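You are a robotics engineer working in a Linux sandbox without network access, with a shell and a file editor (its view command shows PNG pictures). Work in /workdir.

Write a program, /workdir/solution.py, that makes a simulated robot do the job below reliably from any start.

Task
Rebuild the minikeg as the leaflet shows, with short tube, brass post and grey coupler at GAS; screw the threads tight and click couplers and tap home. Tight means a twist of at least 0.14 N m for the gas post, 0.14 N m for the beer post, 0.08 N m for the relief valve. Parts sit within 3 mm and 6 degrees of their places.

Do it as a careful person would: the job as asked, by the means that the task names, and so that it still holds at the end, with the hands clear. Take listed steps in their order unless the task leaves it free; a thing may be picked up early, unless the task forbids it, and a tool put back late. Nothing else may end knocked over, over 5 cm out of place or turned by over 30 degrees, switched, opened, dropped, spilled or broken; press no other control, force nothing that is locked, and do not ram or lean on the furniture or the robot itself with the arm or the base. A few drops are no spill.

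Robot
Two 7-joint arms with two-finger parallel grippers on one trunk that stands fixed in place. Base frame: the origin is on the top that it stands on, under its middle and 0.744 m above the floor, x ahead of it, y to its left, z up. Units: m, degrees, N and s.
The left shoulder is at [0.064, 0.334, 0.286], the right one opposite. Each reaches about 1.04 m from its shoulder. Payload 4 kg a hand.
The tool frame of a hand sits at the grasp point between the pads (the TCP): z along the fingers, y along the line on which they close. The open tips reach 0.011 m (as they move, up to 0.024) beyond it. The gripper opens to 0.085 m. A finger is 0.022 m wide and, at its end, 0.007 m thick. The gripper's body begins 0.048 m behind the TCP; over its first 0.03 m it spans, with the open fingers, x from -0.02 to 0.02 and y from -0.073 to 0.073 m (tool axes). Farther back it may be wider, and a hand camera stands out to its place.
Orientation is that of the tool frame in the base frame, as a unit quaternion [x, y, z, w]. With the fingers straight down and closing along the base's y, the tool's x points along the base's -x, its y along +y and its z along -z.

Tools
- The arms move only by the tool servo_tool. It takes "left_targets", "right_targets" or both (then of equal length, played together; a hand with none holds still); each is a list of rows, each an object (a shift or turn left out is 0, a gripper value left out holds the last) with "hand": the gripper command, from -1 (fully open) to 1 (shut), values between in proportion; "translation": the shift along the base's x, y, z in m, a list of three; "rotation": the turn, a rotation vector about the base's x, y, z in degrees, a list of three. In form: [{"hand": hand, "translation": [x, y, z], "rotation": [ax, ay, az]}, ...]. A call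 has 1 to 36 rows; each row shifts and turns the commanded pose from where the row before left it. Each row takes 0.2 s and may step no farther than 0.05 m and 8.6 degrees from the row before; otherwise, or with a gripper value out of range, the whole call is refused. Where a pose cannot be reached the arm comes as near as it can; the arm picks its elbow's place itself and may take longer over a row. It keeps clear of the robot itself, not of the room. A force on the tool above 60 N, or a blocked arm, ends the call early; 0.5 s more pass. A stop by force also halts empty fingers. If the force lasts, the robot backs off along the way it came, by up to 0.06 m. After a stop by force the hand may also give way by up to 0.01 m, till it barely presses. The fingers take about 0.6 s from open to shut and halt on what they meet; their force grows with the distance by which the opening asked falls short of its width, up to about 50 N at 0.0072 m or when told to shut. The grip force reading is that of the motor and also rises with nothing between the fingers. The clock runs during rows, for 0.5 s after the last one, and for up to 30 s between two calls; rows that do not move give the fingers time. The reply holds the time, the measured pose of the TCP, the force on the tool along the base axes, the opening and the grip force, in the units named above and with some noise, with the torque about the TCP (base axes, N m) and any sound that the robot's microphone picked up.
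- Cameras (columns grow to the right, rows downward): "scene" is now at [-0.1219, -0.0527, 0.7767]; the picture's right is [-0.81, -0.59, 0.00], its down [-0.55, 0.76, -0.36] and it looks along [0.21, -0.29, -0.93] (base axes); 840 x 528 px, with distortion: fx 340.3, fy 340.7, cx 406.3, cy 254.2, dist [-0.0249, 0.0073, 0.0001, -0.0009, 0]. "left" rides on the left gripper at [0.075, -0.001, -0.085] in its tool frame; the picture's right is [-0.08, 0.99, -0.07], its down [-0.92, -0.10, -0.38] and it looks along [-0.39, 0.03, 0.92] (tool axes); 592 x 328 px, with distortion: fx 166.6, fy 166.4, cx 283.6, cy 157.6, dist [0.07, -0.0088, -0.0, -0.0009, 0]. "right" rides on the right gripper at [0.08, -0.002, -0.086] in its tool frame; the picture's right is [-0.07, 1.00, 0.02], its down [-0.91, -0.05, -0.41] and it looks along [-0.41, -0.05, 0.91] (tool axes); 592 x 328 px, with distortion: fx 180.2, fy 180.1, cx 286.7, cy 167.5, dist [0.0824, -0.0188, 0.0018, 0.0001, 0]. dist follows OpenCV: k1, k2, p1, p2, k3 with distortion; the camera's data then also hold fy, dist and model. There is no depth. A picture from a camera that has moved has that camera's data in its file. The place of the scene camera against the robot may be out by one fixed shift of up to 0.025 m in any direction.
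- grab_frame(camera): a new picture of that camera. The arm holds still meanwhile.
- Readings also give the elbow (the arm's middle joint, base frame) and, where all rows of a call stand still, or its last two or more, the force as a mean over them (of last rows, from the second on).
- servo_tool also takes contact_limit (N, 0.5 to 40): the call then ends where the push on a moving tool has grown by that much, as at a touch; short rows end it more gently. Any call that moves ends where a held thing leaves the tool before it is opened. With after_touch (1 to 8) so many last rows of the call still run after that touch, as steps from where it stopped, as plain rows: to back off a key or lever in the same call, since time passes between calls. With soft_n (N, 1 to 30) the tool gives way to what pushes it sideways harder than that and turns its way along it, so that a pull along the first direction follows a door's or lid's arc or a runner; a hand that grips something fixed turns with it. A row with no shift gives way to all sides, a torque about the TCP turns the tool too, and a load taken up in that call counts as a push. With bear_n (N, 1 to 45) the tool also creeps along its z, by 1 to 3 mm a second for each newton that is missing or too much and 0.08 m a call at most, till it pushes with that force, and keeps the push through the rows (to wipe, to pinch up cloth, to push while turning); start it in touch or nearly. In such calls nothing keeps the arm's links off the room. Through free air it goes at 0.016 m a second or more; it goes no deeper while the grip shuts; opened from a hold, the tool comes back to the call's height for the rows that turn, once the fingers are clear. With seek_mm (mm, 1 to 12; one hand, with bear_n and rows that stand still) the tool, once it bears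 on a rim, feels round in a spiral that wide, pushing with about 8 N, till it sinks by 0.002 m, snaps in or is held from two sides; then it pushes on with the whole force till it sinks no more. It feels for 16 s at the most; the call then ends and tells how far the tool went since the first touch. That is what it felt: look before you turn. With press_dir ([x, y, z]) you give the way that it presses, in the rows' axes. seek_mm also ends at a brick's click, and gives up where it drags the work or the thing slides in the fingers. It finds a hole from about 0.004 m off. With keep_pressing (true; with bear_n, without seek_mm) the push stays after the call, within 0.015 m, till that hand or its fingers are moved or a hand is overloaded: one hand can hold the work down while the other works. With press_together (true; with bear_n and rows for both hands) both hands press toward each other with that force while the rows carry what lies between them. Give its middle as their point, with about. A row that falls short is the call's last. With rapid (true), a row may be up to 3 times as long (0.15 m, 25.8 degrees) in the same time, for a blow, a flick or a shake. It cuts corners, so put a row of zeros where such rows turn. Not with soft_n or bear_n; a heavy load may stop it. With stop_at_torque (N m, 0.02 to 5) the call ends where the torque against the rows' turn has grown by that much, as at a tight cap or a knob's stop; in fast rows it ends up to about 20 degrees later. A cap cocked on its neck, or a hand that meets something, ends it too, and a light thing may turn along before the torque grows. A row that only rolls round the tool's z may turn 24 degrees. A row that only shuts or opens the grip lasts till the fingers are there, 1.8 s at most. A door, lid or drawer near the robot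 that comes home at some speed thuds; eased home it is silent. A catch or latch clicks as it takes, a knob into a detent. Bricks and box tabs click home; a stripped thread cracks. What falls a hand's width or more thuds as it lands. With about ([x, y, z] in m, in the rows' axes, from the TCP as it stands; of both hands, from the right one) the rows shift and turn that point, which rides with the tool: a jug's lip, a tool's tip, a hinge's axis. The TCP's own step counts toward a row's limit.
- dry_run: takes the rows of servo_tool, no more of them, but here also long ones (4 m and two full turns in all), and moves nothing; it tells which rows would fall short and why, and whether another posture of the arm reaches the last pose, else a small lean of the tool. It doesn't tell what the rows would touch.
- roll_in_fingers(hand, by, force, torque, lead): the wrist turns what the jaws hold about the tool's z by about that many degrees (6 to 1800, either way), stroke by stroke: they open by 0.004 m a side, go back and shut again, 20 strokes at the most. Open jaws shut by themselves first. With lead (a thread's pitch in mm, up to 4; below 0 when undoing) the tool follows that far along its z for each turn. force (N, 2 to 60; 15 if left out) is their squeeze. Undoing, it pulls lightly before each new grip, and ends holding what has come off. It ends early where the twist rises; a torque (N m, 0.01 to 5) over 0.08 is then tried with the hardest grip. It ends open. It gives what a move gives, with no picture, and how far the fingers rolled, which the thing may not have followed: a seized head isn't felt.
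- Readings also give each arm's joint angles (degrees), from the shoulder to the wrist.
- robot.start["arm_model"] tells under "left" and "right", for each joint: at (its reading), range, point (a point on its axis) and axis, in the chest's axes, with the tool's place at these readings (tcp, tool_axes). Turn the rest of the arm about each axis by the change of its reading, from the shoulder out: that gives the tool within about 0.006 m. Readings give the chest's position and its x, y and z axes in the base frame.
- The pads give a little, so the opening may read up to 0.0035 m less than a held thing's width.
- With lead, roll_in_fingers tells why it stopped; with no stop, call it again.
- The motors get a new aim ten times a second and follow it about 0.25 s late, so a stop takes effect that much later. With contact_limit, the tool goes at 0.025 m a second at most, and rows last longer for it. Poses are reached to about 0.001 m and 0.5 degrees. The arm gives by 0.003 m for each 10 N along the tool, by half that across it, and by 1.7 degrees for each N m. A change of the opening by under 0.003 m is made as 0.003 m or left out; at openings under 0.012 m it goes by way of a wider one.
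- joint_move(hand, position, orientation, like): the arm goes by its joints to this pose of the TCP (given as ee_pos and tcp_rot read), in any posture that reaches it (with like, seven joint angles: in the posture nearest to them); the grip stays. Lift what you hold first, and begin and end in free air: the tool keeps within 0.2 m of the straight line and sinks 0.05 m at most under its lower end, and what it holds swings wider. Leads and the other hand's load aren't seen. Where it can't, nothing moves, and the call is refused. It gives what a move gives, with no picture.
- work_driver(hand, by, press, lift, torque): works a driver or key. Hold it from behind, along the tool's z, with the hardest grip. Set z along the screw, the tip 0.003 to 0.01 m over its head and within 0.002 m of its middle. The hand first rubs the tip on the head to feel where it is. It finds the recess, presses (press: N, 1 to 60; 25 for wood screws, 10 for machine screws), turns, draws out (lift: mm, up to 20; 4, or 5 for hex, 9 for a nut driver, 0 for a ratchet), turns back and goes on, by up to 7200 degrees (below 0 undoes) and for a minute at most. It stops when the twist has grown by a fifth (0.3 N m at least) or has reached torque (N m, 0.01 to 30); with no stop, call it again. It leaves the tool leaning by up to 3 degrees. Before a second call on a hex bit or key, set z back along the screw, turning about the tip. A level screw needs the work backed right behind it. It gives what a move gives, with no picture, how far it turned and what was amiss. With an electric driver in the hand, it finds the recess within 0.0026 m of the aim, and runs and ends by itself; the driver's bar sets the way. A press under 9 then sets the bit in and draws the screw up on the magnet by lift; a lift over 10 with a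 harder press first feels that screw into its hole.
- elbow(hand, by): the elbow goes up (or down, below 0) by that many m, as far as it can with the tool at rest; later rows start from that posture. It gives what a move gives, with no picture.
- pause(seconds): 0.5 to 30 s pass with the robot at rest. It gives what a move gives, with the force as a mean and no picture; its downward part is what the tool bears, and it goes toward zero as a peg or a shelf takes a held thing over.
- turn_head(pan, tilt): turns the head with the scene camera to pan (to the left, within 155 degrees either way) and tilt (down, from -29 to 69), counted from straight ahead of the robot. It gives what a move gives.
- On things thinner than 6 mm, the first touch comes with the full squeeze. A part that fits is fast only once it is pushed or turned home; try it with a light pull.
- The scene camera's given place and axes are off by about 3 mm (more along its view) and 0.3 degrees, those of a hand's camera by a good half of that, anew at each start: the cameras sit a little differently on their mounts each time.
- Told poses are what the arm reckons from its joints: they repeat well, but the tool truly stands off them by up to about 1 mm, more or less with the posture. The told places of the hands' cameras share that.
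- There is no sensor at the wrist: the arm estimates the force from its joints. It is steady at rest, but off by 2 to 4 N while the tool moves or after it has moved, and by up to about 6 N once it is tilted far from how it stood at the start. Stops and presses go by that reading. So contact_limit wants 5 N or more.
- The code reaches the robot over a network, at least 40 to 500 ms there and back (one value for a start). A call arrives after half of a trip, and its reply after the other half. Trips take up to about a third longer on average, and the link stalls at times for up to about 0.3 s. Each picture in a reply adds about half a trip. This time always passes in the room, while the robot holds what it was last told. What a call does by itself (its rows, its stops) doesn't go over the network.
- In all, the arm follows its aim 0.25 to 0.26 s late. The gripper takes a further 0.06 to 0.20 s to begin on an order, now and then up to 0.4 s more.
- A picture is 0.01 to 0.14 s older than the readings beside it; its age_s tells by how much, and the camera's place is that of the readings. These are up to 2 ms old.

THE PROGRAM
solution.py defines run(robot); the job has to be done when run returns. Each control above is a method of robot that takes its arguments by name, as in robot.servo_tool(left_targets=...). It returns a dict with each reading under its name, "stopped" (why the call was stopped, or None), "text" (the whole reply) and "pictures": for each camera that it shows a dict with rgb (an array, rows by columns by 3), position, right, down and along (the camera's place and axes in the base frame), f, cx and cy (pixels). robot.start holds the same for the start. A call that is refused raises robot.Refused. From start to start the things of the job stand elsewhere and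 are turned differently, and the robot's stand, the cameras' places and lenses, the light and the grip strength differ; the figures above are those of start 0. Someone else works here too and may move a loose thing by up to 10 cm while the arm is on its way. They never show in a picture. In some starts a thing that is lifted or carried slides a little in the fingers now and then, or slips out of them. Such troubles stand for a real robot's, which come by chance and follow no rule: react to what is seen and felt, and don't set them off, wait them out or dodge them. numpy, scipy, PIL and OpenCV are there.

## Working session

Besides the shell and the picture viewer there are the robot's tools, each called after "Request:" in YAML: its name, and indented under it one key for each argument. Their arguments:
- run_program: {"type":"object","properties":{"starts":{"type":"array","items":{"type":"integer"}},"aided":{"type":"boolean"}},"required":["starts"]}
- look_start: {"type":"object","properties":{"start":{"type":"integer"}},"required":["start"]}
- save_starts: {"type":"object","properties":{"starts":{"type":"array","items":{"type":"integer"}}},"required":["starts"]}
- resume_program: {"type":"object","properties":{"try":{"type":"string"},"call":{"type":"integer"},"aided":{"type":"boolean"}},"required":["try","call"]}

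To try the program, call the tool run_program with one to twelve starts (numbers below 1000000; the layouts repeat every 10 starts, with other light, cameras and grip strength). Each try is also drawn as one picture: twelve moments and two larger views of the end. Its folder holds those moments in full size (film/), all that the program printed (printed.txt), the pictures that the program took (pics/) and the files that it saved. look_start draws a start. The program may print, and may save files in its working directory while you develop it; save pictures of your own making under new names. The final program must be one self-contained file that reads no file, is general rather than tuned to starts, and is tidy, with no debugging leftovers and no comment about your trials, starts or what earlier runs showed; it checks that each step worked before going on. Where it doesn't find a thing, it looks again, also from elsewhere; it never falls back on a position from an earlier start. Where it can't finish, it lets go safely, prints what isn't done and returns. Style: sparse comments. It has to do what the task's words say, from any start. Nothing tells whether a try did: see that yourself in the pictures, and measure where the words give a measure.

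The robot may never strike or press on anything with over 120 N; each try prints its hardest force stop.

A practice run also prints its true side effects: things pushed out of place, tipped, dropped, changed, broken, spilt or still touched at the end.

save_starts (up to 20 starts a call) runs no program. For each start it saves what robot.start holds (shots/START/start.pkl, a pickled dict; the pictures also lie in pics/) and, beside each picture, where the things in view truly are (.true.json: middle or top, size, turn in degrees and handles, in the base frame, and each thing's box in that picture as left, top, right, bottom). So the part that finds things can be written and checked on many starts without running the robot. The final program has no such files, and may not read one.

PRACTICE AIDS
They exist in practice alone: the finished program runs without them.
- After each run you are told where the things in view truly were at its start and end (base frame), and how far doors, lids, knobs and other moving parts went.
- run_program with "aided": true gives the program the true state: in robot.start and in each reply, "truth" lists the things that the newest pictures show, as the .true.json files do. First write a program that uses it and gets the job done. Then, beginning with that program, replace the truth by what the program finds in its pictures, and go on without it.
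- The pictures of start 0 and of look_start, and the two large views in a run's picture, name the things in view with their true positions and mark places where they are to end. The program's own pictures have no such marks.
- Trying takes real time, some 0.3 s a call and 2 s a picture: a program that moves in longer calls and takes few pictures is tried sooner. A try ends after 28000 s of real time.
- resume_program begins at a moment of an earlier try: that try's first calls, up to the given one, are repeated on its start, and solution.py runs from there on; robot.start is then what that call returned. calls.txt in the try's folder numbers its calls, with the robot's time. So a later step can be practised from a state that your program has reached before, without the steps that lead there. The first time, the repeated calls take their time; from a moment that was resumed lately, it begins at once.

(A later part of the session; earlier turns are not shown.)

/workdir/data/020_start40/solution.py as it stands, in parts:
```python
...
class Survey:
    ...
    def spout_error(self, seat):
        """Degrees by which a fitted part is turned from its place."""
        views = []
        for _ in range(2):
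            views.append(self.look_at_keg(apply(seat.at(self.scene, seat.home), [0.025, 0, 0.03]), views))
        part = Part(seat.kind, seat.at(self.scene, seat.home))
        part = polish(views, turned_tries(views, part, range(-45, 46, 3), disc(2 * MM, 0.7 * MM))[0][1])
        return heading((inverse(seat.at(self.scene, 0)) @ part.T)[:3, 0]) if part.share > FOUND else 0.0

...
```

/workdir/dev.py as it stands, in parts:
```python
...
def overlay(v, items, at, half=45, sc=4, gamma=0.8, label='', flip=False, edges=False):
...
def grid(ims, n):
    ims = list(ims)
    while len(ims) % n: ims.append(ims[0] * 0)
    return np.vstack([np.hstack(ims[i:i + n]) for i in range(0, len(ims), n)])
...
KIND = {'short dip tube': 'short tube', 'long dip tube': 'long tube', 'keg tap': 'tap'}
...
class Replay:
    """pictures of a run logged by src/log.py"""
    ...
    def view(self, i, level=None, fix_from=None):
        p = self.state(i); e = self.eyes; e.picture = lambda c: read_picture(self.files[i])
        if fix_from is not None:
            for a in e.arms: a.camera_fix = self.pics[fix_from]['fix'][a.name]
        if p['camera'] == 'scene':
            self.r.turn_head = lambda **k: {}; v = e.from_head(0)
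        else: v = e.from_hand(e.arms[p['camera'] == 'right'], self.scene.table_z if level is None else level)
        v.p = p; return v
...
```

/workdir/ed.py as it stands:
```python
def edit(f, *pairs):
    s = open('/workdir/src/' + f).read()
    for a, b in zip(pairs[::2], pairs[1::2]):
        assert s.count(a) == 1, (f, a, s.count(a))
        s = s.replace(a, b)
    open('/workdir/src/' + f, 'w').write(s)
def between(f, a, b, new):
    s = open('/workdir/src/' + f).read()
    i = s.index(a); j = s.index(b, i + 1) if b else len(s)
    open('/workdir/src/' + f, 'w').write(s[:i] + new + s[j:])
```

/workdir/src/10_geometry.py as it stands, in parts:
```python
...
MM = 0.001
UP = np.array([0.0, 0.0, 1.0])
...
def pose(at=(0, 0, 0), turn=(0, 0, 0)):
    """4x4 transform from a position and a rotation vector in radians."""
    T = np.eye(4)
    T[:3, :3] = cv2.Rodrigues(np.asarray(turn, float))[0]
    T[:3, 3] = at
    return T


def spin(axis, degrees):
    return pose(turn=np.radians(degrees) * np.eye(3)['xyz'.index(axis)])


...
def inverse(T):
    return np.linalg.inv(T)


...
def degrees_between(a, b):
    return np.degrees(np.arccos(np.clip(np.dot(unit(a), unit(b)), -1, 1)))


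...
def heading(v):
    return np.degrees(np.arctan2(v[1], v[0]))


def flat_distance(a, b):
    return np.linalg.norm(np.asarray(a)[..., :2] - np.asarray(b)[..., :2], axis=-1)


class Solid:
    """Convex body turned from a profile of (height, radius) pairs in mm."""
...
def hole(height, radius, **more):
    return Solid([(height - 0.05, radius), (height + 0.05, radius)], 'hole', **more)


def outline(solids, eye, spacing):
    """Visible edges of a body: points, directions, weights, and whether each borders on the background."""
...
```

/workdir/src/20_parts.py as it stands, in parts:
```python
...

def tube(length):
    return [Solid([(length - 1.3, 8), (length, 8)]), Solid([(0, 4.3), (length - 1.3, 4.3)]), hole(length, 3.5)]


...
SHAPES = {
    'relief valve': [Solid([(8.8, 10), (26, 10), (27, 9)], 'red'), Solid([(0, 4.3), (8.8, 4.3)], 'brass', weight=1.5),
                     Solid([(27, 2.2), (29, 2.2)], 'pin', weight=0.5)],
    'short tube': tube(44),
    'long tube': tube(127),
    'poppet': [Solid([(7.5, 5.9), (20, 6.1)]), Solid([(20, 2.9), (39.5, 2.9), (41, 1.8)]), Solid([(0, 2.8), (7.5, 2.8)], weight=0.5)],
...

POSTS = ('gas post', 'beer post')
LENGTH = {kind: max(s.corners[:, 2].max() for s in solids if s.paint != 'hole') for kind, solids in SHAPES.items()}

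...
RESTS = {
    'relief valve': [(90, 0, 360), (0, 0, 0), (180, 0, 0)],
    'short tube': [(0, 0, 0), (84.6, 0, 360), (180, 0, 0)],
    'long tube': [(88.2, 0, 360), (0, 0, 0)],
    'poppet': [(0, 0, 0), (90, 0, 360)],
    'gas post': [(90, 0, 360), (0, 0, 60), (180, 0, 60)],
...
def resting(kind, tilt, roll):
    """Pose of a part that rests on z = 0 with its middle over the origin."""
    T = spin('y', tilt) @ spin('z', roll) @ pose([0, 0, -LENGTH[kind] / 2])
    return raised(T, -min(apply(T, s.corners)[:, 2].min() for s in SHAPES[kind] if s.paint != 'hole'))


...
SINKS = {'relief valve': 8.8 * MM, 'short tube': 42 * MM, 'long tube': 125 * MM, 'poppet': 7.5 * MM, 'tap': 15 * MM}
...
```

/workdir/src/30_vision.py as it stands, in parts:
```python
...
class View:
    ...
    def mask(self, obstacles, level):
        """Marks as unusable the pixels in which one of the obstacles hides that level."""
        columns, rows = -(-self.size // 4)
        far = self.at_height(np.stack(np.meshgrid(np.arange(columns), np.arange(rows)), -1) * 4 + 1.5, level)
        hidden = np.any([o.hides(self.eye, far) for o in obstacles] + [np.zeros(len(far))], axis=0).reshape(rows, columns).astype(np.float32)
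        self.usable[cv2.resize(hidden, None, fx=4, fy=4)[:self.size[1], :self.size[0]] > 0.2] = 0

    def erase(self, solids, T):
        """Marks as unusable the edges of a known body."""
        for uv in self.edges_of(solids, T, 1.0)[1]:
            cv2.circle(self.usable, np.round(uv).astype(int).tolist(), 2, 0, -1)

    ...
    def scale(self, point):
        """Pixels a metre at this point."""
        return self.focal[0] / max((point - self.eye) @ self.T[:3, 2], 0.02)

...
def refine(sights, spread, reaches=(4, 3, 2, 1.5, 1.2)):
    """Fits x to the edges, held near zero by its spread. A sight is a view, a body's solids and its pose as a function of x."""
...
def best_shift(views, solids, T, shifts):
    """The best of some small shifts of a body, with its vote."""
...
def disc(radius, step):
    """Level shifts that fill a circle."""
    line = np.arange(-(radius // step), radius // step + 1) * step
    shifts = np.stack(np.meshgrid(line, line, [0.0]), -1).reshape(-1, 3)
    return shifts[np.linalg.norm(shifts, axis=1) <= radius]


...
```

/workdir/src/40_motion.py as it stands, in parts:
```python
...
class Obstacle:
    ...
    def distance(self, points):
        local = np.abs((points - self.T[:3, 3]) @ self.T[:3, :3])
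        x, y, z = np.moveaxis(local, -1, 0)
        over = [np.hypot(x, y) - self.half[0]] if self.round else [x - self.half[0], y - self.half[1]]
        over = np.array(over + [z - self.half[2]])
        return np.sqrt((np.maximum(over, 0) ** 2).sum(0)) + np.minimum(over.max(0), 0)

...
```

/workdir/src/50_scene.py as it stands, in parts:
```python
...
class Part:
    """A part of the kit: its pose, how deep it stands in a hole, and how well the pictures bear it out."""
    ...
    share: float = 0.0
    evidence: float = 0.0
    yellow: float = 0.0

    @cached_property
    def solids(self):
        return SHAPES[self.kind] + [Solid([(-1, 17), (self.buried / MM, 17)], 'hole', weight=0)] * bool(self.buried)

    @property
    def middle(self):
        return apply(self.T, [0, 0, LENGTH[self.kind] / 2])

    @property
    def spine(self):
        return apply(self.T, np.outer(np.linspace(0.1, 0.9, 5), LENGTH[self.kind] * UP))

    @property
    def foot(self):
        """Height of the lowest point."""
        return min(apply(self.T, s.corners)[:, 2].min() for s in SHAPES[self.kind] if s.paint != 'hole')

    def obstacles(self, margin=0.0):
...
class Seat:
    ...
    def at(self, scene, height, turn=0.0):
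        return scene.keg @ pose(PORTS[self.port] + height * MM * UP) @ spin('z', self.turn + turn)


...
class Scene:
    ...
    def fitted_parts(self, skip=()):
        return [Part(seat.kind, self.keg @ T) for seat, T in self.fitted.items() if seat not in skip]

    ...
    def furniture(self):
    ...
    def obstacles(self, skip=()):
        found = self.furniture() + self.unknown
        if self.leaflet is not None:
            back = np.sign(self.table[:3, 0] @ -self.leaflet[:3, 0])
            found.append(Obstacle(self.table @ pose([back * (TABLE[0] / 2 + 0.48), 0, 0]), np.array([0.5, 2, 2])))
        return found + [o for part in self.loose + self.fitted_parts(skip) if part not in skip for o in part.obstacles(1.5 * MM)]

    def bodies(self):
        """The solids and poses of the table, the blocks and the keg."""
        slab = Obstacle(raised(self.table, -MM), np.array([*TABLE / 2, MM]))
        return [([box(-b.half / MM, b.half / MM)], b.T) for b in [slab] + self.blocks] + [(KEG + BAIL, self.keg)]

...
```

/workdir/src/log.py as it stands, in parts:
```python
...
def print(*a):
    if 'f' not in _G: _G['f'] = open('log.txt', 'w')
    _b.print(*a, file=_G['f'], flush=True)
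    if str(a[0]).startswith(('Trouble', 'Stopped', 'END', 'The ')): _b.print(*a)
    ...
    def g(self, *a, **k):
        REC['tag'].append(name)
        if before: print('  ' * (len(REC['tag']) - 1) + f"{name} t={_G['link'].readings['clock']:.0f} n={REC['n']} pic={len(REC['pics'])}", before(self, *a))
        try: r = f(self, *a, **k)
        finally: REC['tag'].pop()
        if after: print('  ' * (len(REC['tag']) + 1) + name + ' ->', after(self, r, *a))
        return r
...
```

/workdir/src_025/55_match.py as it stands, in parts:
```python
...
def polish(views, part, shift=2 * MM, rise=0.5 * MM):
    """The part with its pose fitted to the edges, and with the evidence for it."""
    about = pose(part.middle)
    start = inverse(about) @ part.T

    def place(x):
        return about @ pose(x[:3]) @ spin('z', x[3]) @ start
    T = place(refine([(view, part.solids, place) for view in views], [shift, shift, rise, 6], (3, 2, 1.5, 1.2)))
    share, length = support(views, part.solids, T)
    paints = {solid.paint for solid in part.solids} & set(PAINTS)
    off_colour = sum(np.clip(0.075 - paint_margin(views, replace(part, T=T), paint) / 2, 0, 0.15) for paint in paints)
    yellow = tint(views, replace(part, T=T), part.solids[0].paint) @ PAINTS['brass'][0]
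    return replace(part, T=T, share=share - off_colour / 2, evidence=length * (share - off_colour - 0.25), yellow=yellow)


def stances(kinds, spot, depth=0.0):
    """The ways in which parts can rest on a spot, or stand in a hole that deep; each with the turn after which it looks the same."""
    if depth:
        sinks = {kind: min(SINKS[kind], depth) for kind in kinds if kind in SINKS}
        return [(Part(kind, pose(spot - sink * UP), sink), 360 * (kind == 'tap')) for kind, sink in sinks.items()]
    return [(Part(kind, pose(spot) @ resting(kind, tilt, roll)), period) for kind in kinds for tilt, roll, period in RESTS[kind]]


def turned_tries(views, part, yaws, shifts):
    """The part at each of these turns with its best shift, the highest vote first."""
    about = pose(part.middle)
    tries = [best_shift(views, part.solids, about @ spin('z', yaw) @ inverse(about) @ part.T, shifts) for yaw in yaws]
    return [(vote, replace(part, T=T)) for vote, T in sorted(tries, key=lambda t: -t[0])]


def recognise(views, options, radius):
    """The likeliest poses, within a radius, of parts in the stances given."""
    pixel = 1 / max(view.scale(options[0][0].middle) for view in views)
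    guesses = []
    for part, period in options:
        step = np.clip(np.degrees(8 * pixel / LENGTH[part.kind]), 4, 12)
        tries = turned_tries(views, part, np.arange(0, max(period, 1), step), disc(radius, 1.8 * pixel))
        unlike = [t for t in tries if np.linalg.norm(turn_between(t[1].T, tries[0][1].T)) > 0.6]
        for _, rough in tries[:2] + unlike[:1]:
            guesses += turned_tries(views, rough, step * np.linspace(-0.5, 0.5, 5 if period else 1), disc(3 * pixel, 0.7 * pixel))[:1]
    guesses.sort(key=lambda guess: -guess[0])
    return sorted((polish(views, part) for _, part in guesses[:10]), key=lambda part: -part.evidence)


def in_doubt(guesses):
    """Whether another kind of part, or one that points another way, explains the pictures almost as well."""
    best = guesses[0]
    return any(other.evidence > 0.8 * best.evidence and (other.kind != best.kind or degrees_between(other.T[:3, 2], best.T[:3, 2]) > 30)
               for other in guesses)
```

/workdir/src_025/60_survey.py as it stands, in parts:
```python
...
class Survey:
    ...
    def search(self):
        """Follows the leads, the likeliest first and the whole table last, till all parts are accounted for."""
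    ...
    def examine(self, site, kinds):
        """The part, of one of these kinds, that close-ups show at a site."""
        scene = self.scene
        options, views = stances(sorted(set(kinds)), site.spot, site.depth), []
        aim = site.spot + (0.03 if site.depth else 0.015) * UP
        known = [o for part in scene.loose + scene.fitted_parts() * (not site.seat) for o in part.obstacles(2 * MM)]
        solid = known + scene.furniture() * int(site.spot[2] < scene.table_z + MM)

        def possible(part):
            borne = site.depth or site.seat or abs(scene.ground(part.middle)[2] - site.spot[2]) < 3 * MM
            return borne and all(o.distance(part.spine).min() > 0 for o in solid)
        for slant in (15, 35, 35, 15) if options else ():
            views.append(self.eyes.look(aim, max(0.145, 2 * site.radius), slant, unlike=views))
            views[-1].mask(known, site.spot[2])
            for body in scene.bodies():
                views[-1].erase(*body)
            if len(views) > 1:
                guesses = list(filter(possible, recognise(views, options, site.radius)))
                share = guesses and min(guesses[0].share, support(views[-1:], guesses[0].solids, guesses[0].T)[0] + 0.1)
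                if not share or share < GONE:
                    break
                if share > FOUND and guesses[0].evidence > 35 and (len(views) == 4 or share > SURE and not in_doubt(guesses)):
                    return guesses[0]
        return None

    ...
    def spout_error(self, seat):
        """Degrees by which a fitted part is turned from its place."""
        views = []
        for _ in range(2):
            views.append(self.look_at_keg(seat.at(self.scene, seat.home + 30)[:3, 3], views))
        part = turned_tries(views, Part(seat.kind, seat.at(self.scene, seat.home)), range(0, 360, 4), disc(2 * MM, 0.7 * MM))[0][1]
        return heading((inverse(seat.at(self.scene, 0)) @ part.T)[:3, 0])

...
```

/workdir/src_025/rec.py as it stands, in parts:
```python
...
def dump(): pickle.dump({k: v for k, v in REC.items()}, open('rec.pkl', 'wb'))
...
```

View /workdir/v/a.png

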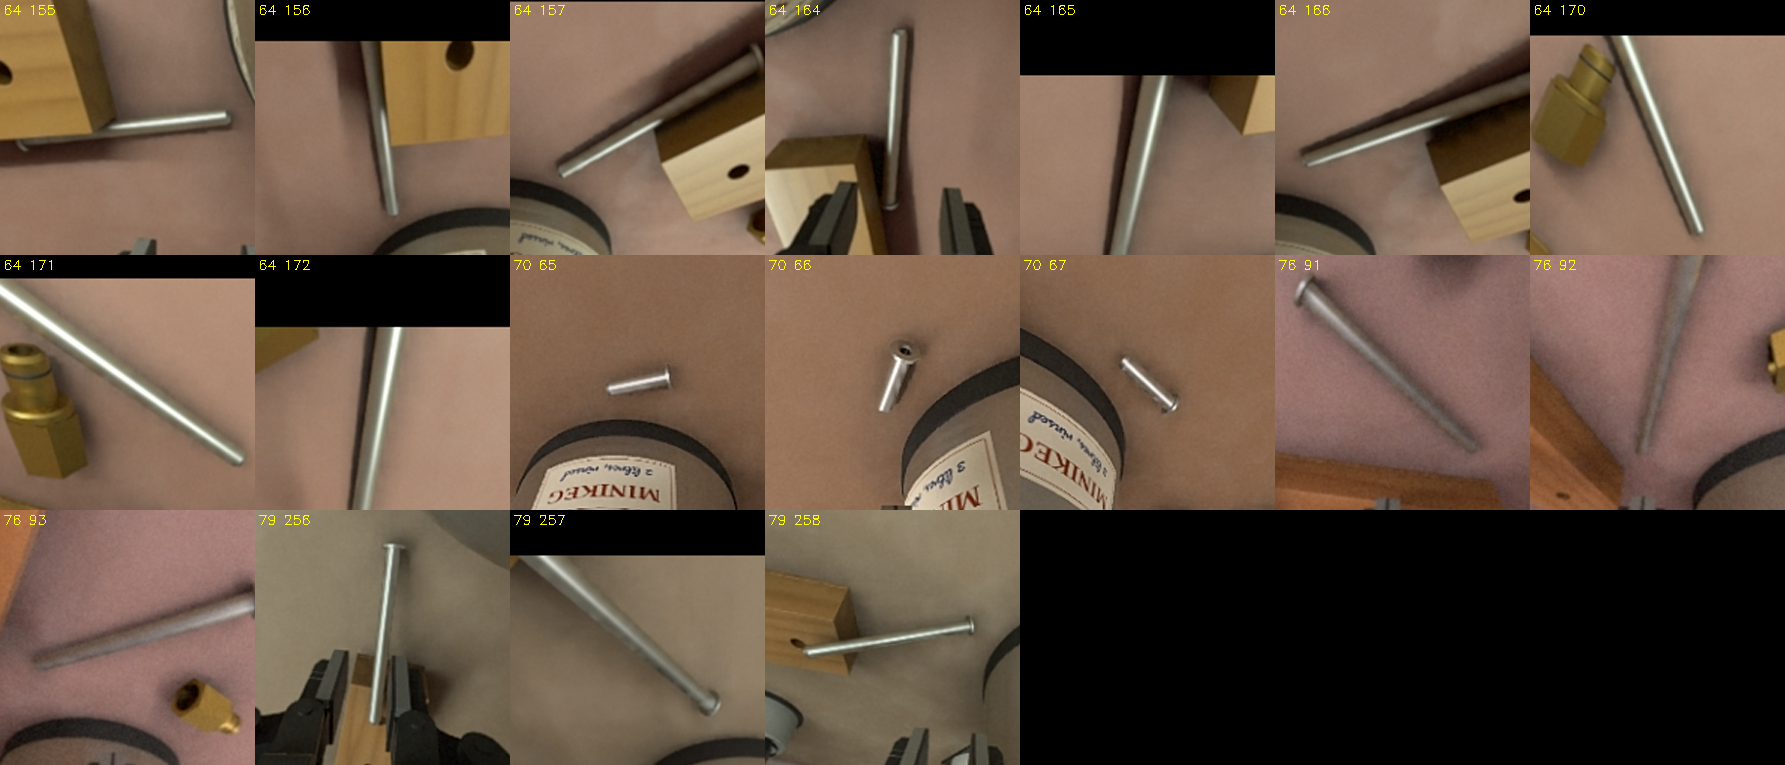

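```bash
cd /workdir && cp -r src src_026 && python - <<'E'
from ed import *
edit('20_parts.py',"POSTS = ('gas post', 'beer post')\n","""# Of thin, shiny parts that lie on their side, a picture shows the highlight rather than the outline.
HIGHLIGHTS = {
    'short tube': tube(44, 3),
    'long tube': tube(127, 3),
    'poppet': [Solid([(8.5, 5), (19, 5)], weight=0.7), Solid([(19, 1.9), (40, 1.9), (41, 1.3)]), Solid([(0.3, 1.7), (8.5, 1.7)])],
}

POSTS = ('gas post', 'beer post')
""",
"""def tube(length):
    return [Solid([(length - 1.3, 8), (length, 8)]), Solid([(0, 4.3), (length - 1.3, 4.3)]), hole(length, 3.5)]""",
"""def tube(length, radius=4.3):
    return [Solid([(length - 1.3, 8), (length, 8)]), Solid([(0, radius), (length - 1.3, radius)]), hole(length, 3.5)]""",
"'long tube': [(88.2, 0, 360), (0, 0, 0)],","'long tube': [(0, 0, 0)] + [(88.2 + lean, 0, 360) for lean in range(-45, 51, 5)],")
edit('50_scene.py',"""        return SHAPES[self.kind] + [Solid([(-1, 17)""","""        if self.lying and self.kind in HIGHLIGHTS:
            return HIGHLIGHTS[self.kind]
        return SHAPES[self.kind] + [Solid([(-1, 17)""",
"""    @property
    def middle(self):""","""    @property
    def lying(self):
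        return abs(self.T[2, 2]) < 0.8

    @property
    def middle(self):""")
edit('55_match.py',"""    return [(Part(kind, pose(spot) @ resting(kind, tilt, roll)), period) for kind in kinds for tilt, roll, period in RESTS[kind]]
""","""    return [(Part(kind, pose(spot + [end * np.sin(np.radians(tilt)), 0, 0]) @ resting(kind, tilt, roll)), period)
            for kind in kinds for tilt, roll, period in RESTS[kind] for end in ((-0.055, 0.055) if kind == 'long tube' and tilt else (0,))]
""",
'''def turned_tries(views, part, yaws, shifts):
    """The part at each of these turns with its best shift, the highest vote first."""
    about = pose(part.middle)
    tries = [best_shift(views, part.solids, about @ spin('z', yaw) @ inverse(about) @ part.T, shifts) for yaw in yaws]''',
'''def turned_tries(views, part, pivot, yaws, shifts):
    """The part at each of these turns with its best shift, the highest vote first."""
    tries = [best_shift(views, part.solids, pose(pivot) @ spin('z', yaw) @ pose(-pivot) @ part.T, shifts) for yaw in yaws]''',
'''def recognise(views, options, radius):
    """The likeliest poses, within a radius, of parts in the stances given."""
    pixel = 1 / max(view.scale(options[0][0].middle) for view in views)''','''def recognise(views, options, spot, radius):
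    """The likeliest poses, within a radius of a spot, of parts in the stances given."""
    pixel = 1 / max(view.scale(spot) for view in views)''',
"turned_tries(views, part, np.arange","turned_tries(views, part, spot, np.arange",
"""            guesses += turned_tries(views, rough, step * np.linspace(-0.5, 0.5, 5 if period else 1), disc(3 * pixel, 0.7 * pixel))[:1]""",
"""            yaws = step * np.linspace(-0.5, 0.5, 5 if period else 1)
            guesses += turned_tries(views, rough, rough.middle, yaws, disc(3 * pixel, 0.7 * pixel))[:1]""",
"""    about = pose(part.middle)
    start = inverse(about) @ part.T

    def place(x):
        return about @ pose(x[:3]) @ spin('z', x[3]) @ start
    T = place(refine([(view, part.solids, place) for view in views], [shift, shift, rise, 6], (3, 2, 1.5, 1.2)))""",
"""    about = pose(part.middle) @ spin('z', heading(part.T[:3, 2]))
    start, lean = inverse(about) @ part.T, 2 if part.kind == 'long tube' and part.lying and len(views) > 1 else 1e-3

    def place(x):
        return about @ pose(x[:3]) @ spin('z', x[3]) @ spin('y', x[4]) @ start
    T = place(refine([(view, part.solids, place) for view in views], [shift, shift, rise + lean * MM, 6, lean], (3, 2, 1.5, 1.2)))""")
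edit('60_survey.py',"""        part = turned_tries(views, Part(seat.kind, seat.at(self.scene, seat.home)), range(0, 360, 4), disc(2 * MM, 0.7 * MM))[0][1]""",
"""        part = Part(seat.kind, seat.at(self.scene, seat.home))
        part = turned_tries(views, part, part.middle, range(0, 360, 4), disc(2 * MM, 0.7 * MM))[0][1]""",
"recognise(views, options, site.radius)","recognise(views, options, site.spot, site.radius)")
E
cat > t40.py <<'E'
from dev import *
import re,time
# replays the examine calls of a log on their own pictures
def exams(run):
    L=open(run+'/log.txt').read().split('\n'); out=[]
    for k,l in enumerate(L):
        m=re.search(r'examine t=\d+ n=\d+ pic=(\d+) \[(.*)\] (\S+) promise (\S+)',l)
        if m: out.append((int(m[1]),np.array(list(map(float,m[2].split())))/1000,float(m[3]),float(m[4]),L[k+1].strip()))
    return out
def views_of(R,first,nxt,spot,depth):
    idx=[i for i in range(first,min(first+4,nxt,len(R.pics))) if R.pics[i]['tag'].endswith('examine')]
    V=[R.view(i,spot[2]+(.03 if depth else .015)) for i in idx]; sc=R.scene
    known=[o for part in sc.loose+sc.fitted_parts() for o in part.obstacles(2*MM)]
    for v in V:
        v.mask(known,spot[2])
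        for b in sc.bodies(): v.erase(*b)
    return V
if __name__=='__main__':
    TU=pickle.load(open('tubes.pkl','rb')); W=[]
    for (run,name,c,yaw,tilt),idx in TU.items():
        R=Replay(run); E=exams(run); c=np.array(c)
        for e,n in zip(E,E[1:]+[(9999,)]):
            if e[0] in idx and not e[2] and flat_distance(e[1],c)<.09 and abs(e[1][2]-R.pics[e[0]]['scene'][0])<.002:
                W.append((run[-2:],e[0],KIND[name],c,tilt,e[1],views_of(R,e[0],n[0],e[1],0))); print(W[-1][:3],len(W[-1][-1]),round(flat_distance(e[1],c)*1000),e[4][:120])
    for r in eval(sys.argv[1]):
        HIGHLIGHTS['long tube']=tube(127,r); HIGHLIGHTS['short tube']=tube(44,r); print('radius',r)
        for run,i,kind,c,tilt,spot,V in W:
            t0=time.time(); G=recognise(V,stances([kind],spot),spot,.028); g=G[0]
            print('  ',run,i,kind,f'{g.share:.2f} {g.evidence:.0f}',((c-g.middle)*1000).round(),tilt,round(degrees_between(g.T[:3,2],UP)),in_doubt(G),round(time.time()-t0),flush=True)
E
(timeout 560 python t40.py "[4.3,3.5]" > o0.txt 2>&1 & timeout 560 python t40.py "[2.8,2.2]" > o1.txt 2>&1; wait); cat o0.txt; grep -v "^(" o1.txt
```

```text
('64', 155, 'long tube') 4 57 examine -> poppet [ 198.1 -166.2    1.2] tilt 90 share 0.42 ev 65 true-mine [  33.9 -144.8  159.8] tilt 33/90
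('64', 160, 'long tube') 4 42 examine -> poppet [ 198.4 -171.7    1.6] tilt 90 share 0.42 ev 64 true-mine [  33.6 -139.3  159.4] tilt 33/90
('64', 164, 'long tube') 4 49 examine -> poppet [ 174.7 -172.9    1.7] tilt 90 share 0.52 ev 133 true-mine [  57.3 -138.1  159.3] tilt 33/90
('64', 170, 'long tube') 4 44 examine -> poppet [ 351.4 -114.4    2.1] tilt 90 share 0.36 ev 58 true-mine [ -27.4 -126.6  162.9] tilt 0/90
('70', 65, 'short tube') 4 15 examine -> short tube [ 353.1 -316.7    3. ] tilt 85 share 0.44 ev 106 true-mine [ 1.9  1.7 -1. ] tilt 86/85
('79', 256, 'long tube') 4 57 examine -> None
('79', 264, 'long tube') 4 16 examine -> None
('79', 271, 'long tube') 2 75 examine -> None
('79', 334, 'long tube') 4 58 examine -> None
('79', 338, 'long tube') 3 16 examine -> None
('79', 351, 'long tube') 2 88 examine -> None
radius 4.3
   64 155 long tube 0.70 379 [ 1. -0. -1.] 89 89 False 61
   64 160 long tube 0.62 337 [ 3.  1. -5.] 89 88 True 64
   64 164 long tube 0.64 526 [  0. -13.  -1.] 89 89 False 221
radius 2.8
   64 155 long tube 0.66 350 [ 2. -0.  0.] 89 88 False 62
   64 160 long tube 0.56 289 [ 4.  2. -3.] 89 85 False 62
   64 164 long tube 0.74 676 [  2. -11.  -0.] 89 89 False 222
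```

```bash
cd /workdir && python - <<'E'
from ed import *
edit('20_parts.py',"'long tube': [(0, 0, 0)] + [(88.2 + lean, 0, 360) for lean in range(-45, 51, 5)],","'long tube': [(88.2, 0, 360), (0, 0, 0)],")
between('55_match.py','def stances(','def turned_tries','''def stances(kinds, spot, depth=0.0):
    """The ways in which parts can rest on a spot, or stand in a hole that deep; each with the range of turns to try."""
    if depth:
        sinks = {kind: min(SINKS[kind], depth) for kind in kinds if kind in SINKS}
        return [(Part(kind, pose(spot - sink * UP), sink), 360 * (kind == 'tap')) for kind, sink in sinks.items()]
    return [(Part(kind, pose(spot + [end, 0, 0]) @ resting(kind, tilt, roll)), period)
            for kind in kinds for tilt, roll, period in RESTS[kind] for end in ((-0.055, 0, 0.055) if kind == 'long tube' and tilt else (0,))]


def leanings(spot, props):
    """The ways in which the long tube can lean from a spot on to one of the props."""
    found, yaws = [], range(0, 360, 12)
    for tilt in np.r_[40:85:5, 95:145:5]:
        T = pose([0.055 * np.sin(np.radians(tilt)) * np.sign(90 - tilt), 0, 0]) @ resting('long tube', tilt, 0)
        parts = [Part('long tube', pose(spot) @ spin('z', yaw) @ T) for yaw in yaws]
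        gaps = np.min([prop.distance(np.array([part.spine for part in parts])) for prop in props], (0, 2))
        found += [(part, 12) for part, gap in zip(parts, np.minimum(abs(gaps - 6 * MM), np.roll(abs(gaps - 6 * MM), -1))) if gap < 0.01]
    return found


''')
E
sed -n 25,70p src/55_match.py; python - <<'E'
s=open('/workdir/t40.py').read()
s=s.replace("views_of(R,e[0],n[0],e[1],0)));","views_of(R,e[0],n[0],e[1],0),R.scene.furniture()+[o for part in R.scene.loose for o in part.obstacles(2*MM)]));").replace("len(W[-1][-1])","len(W[-1][-2])").replace("spot,V in W","spot,V,props in W").replace("G=recognise(V,stances([kind],spot),spot,.028)","O=stances([kind],spot)+leanings(spot,props)*(kind=='long tube'); G=recognise(V,O,spot,.028)").replace("in_doubt(G),round","in_doubt(G),len(O),round")
open('/workdir/t40.py','w').write(s)
E
(timeout 560 python t40.py "[4.3]" > o0.txt 2>&1 & timeout 560 python t40.py "[3]" > o1.txt 2>&1; wait); grep -hv "^(" o0.txt o1.txt
```

```text
    """The part with its pose fitted to the edges, and with the evidence for it."""
    about = pose(part.middle) @ spin('z', heading(part.T[:3, 2]))
    start, lean = inverse(about) @ part.T, 2 if part.kind == 'long tube' and part.lying and len(views) > 1 else 1e-3

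    def place(x):
        return about @ pose(x[:3]) @ spin('z', x[3]) @ spin('y', x[4]) @ start
    T = place(refine([(view, part.solids, place) for view in views], [shift, shift, rise + lean * MM, 6, lean], (3, 2, 1.5, 1.2)))
    share, length = support(views, part.solids, T)
    paints = {solid.paint for solid in part.solids} & set(PAINTS)
    off_colour = sum(np.clip(0.075 - paint_margin(views, replace(part, T=T), paint) / 2, 0, 0.15) for paint in paints)
    yellow = tint(views, replace(part, T=T), part.solids[0].paint) @ PAINTS['brass'][0]
    return replace(part, T=T, share=share - off_colour / 2, evidence=length * (share - off_colour - 0.25), yellow=yellow)


def stances(kinds, spot, depth=0.0):
    """The ways in which parts can rest on a spot, or stand in a hole that deep; each with the range of turns to try."""
    if depth:
        sinks = {kind: min(SINKS[kind], depth) for kind in kinds if kind in SINKS}
        return [(Part(kind, pose(spot - sink * UP), sink), 360 * (kind == 'tap')) for kind, sink in sinks.items()]
    return [(Part(kind, pose(spot + [end, 0, 0]) @ resting(kind, tilt, roll)), period)
            for kind in kinds for tilt, roll, period in RESTS[kind] for end in ((-0.055, 0, 0.055) if kind == 'long tube' and tilt else (0,))]


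def leanings(spot, props):
    """The ways in which the long tube can lean from a spot on to one of the props."""
    found, yaws = [], range(0, 360, 12)
    for tilt in np.r_[40:85:5, 95:145:5]:
        T = pose([0.055 * np.sin(np.radians(tilt)) * np.sign(90 - tilt), 0, 0]) @ resting('long tube', tilt, 0)
        parts = [Part('long tube', pose(spot) @ spin('z', yaw) @ T) for yaw in yaws]
        gaps = np.min([prop.distance(np.array([part.spine for part in parts])) for prop in props], (0, 2))
        found += [(part, 12) for part, gap in zip(parts, np.minimum(abs(gaps - 6 * MM), np.roll(abs(gaps - 6 * MM), -1))) if gap < 0.01]
    return found


def turned_tries(views, part, pivot, yaws, shifts):
    """The part at each of these turns with its best shift, the highest vote first."""
    tries = [best_shift(views, part.solids, pose(pivot) @ spin('z', yaw) @ pose(-pivot) @ part.T, shifts) for yaw in yaws]
    return [(vote, replace(part, T=T)) for vote, T in sorted(tries, key=lambda t: -t[0])]


def recognise(views, options, spot, radius):
    """The likeliest poses, within a radius of a spot, of parts in the stances given."""
    pixel = 1 / max(view.scale(spot) for view in views)
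    guesses = []
    for part, period in options:
        step = np.clip(np.degrees(8 * pixel / LENGTH[part.kind]), 4, 12)
radius 4.3
   64 155 long tube 0.70 379 [ 1. -0. -1.] 89 89 False 161 23
   64 160 long tube 0.57 261 [ 1. -1. -1.] 89 89 True 176 27
   64 164 long tube 0.63 518 [  0. -16.  -1.] 89 89 True 139 62
   64 170 long tube 0.63 461 [ 3. -8.  2.] 89 89 False 174 73
   70 65 short tube 0.44 105 [ 2.  2. -1.] 86 85 False 3 2
   79 256 long tube 0.52 240 [-0.  4. -3.] 111 68 False 129 19
   79 264 long tube 0.33 80 [10.  5. 22.] 111 88 False 269 91
   79 271 long tube 0.59 1 [  3. -44.  -2.] 111 65 False 189 41
   79 334 long tube 0.51 234 [ 0.  4. -3.] 111 68 False 135 18
   79 338 long tube 0.32 76 [-28.  51.  14.] 111 82 False 269 70
   79 351 long tube 0.55 56 [ 85. -75.  10.] 111 100 False 209 41
radius 3
   64 155 long tube 0.68 368 [ 1. -0.  0.] 89 88 False 161 23
   64 160 long tube 0.59 283 [ 2. -1. -0.] 89 88 True 176 26
   64 164 long tube 0.67 582 [  2. -11.  -0.] 89 89 False 139 62
   64 170 long tube 0.57 399 [ 1. -9.  1.] 89 87 False 174 73
   70 65 short tube 0.53 153 [ 1.  1. -1.] 86 85 False 3 3
   79 256 long tube 0.62 317 [-1.  3.  3.] 111 69 False 129 19
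   79 264 long tube 0.34 95 [ 7.  1. 21.] 111 88 False 269 92
   79 271 long tube 0.40 0 [  1. -42.   9.] 111 75 False 189 42
   79 334 long tube 0.63 330 [ 0.  3. -0.] 111 67 False 135 18
   79 338 long tube 0.40 133 [-35.  55.  22.] 111 93 False 269 71
   79 351 long tube 0.56 51 [ 85. -75.  16.] 111 95 False 209 41
```

```bash
cd /workdir && cat > t41.py <<'E'
from t40 import *
run='/workdir/data/026_start79'; R=Replay(run); E=exams(run); L=[]
for e in E:
    if e[0] in (256,334):
        V=views_of(R,e[0],9999,e[1],0); props=R.scene.furniture()+[o for part in R.scene.loose for o in part.obstacles(2*MM)]
        G=recognise(V,leanings(e[1],props),e[1],.028)
        for g in G: print(f'{g.share:.2f} {g.evidence:.0f}',g.middle*1000,round(degrees_between(g.T[:3,2],UP)),round(heading(g.T[:3,2])))
        L+=[overlay(v,[(G[0].solids,G[0].T)],G[0].middle,100,2.2) for v in V]
cv2.imwrite('v/a.png',grid(L,4))
E
python t41.py
```

```text
0.62 317 [ 265.44 -102.6    21.74] 69 119
0.60 305 [ 263.62 -103.89   24.88] 66 119
0.60 304 [ 266.75 -104.86   20.87] 69 119
0.56 271 [ 263.12 -103.72   24.13] 72 122
0.53 245 [ 267.99 -103.39   25.07] 63 116
0.55 242 [ 262.29 -100.87   26.76] 112 -59
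0.55 241 [ 262.3  -100.89   26.75] 112 -59
0.52 235 [ 267.92 -103.39   25.05] 63 115
0.50 214 [ 263.96 -104.5    25.43] 66 121
0.51 210 [267.14 -99.35  29.21] 115 -63
0.63 330 [ 263.57 -103.48   25.15] 67 120
0.61 310 [ 265.74 -102.72   21.48] 69 119
0.61 309 [ 265.71 -102.66   21.49] 69 119
0.59 295 [ 266.09 -107.64   23.26] 68 120
0.56 264 [ 265.67 -106.62   24.1 ] 65 119
0.57 243 [263.78 -99.13  23.18] 110 -61
0.55 240 [ 262.76 -101.7    26.15] 112 -60
0.55 238 [ 262.67 -101.53   26.27] 112 -60
0.51 229 [ 262.92 -103.18   26.26] 65 121
0.50 198 [267.04 -99.41  28.98] 114 -63
```

View /workdir/v/a.png

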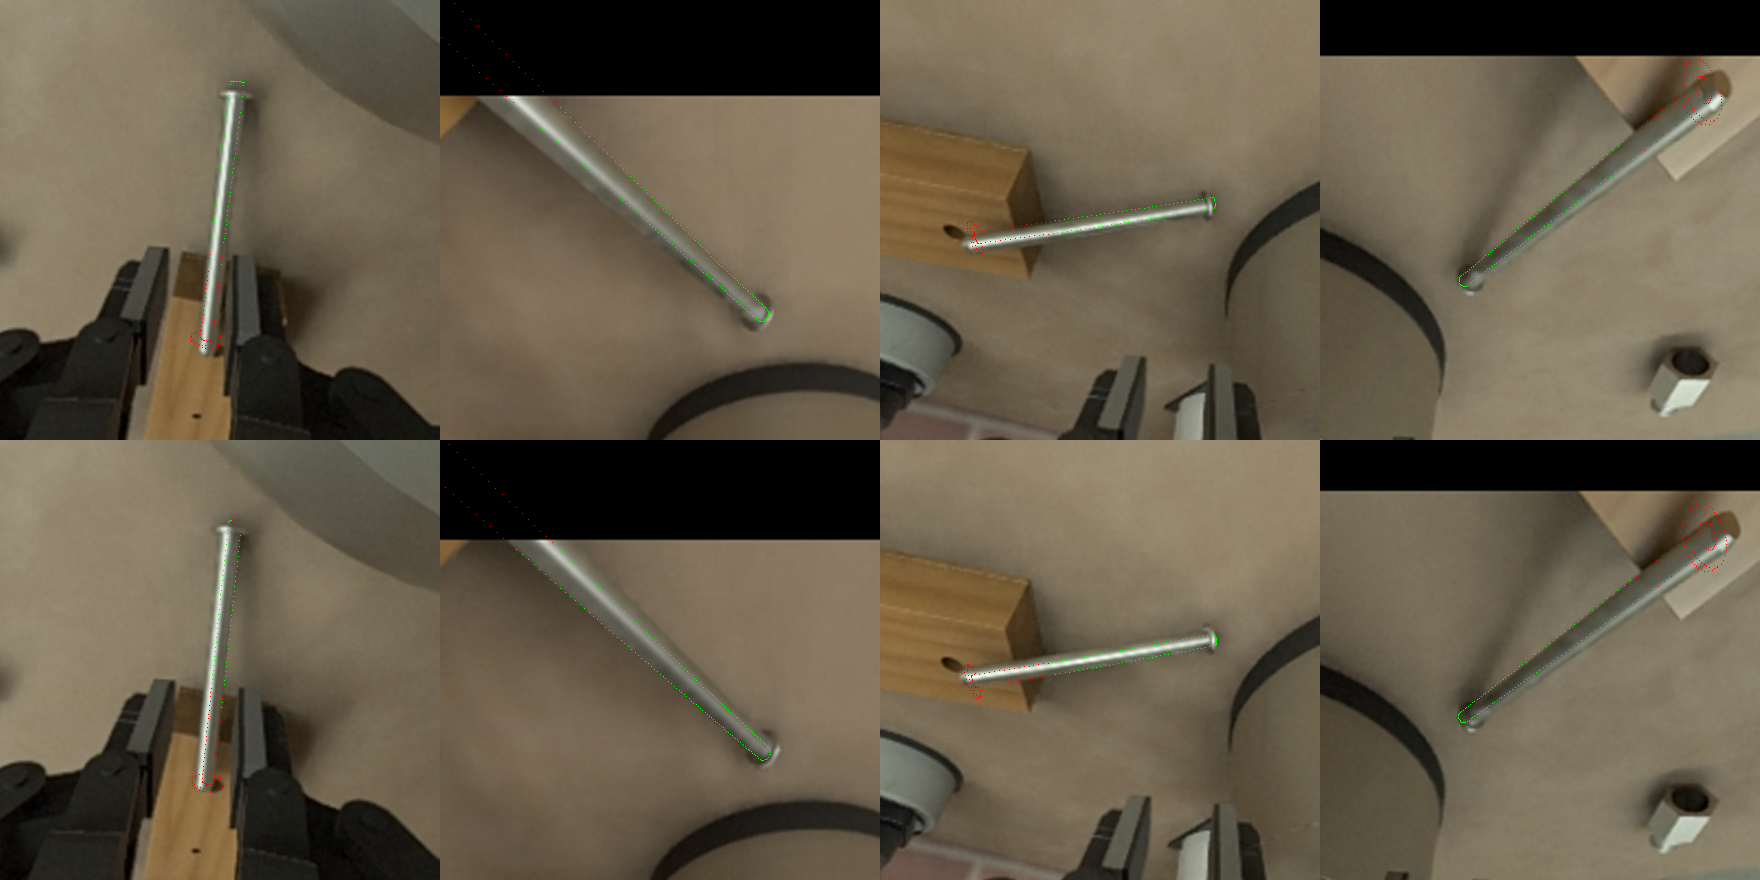

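```bash
cd /workdir && cat > t42.py <<'E'
from t40 import *
TU=pickle.load(open('tubes.pkl','rb')); L=[]
cache=pickle.load(open('t42.pkl','rb')) if os.path.exists('t42.pkl') else {}
ENDS=[Solid([(125.7,7.6),(127,7.6)]),Solid([(0.1,4.3),(125.7,4.3)],weight=0),hole(0,3.8)]
for (run,name,c,yaw,tilt),idx in TU.items():
    R=Replay(run); E=exams(run); c=np.array(c)
    for e,n in zip(E,E[1:]+[(9999,)]):
        if 'long' in name and e[0] in idx and e[0] in (155,160,164,170,256,334,91):
            V=views_of(R,e[0],n[0],e[1],0); props=R.scene.furniture()+[o for part in R.scene.loose for o in part.obstacles(2*MM)]
            if (run,e[0]) not in cache: cache[run,e[0]]=recognise(V,stances(['long tube'],e[1])+leanings(e[1],props)*(tilt>95),e[1],.028)[0].T
            T=cache[run,e[0]]
            shifts=(disc(2*MM,MM)[:,None]+np.outer(np.arange(-40,40,.7)*MM,T[:3,2])).reshape(-1,3)
            B=sorted([best_shift(V,ENDS,A,shifts) for A in (T,T@pose(.127*UP)@spin('x',180))],key=lambda b:-b[0]); g=Part('long tube',B[0][1])
            print(run[-2:],e[0],[round(b[0]) for b in B],((c-g.middle)*1000).round(),tilt,round(degrees_between(g.T[:3,2],UP)))
            L+=[overlay(v,[(SHAPES['long tube'],g.T)],c,110,1) for v in V]
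pickle.dump(cache,open('t42.pkl','wb')); cv2.imwrite('v/a.png',grid(L,8))
E
python t42.py; grep -n -B1 "examine -> long" data/026_start76/log.txt
```

```text
64 155 [25, 18] [-0. -1.  0.] 89 88
64 160 [19, 17] [ 1. -2. -0.] 89 88
64 164 [37, 10] [ 1. -1. -0.] 89 89
64 170 [19, 17] [-0.  2.  1.] 89 87
79 256 [58, 4] [ 0. -1.  1.] 111 111
79 334 [60, 2] [ 0.  0. -2.] 111 113
6-  examine t=212 n=95 pic=23 [171.1 -72.9  35.1] 0.036 promise 2.00
7:    examine -> long tube [171.3 -72.9  62.6] tilt 0 share 0.72 ev 109 true-mine [-0.3 -0.1  0.4] tilt 0/0
--
120-    examine t=740 n=328 pic=80 [ 210.7 -109.    -4. ] 0.000 promise 1.15
121:      examine -> long tube [ 241.1 -102.5    2.3] tilt 88 share 0.42 ev 109 true-mine [26.9 10.5 -1.3] tilt 89/88
```

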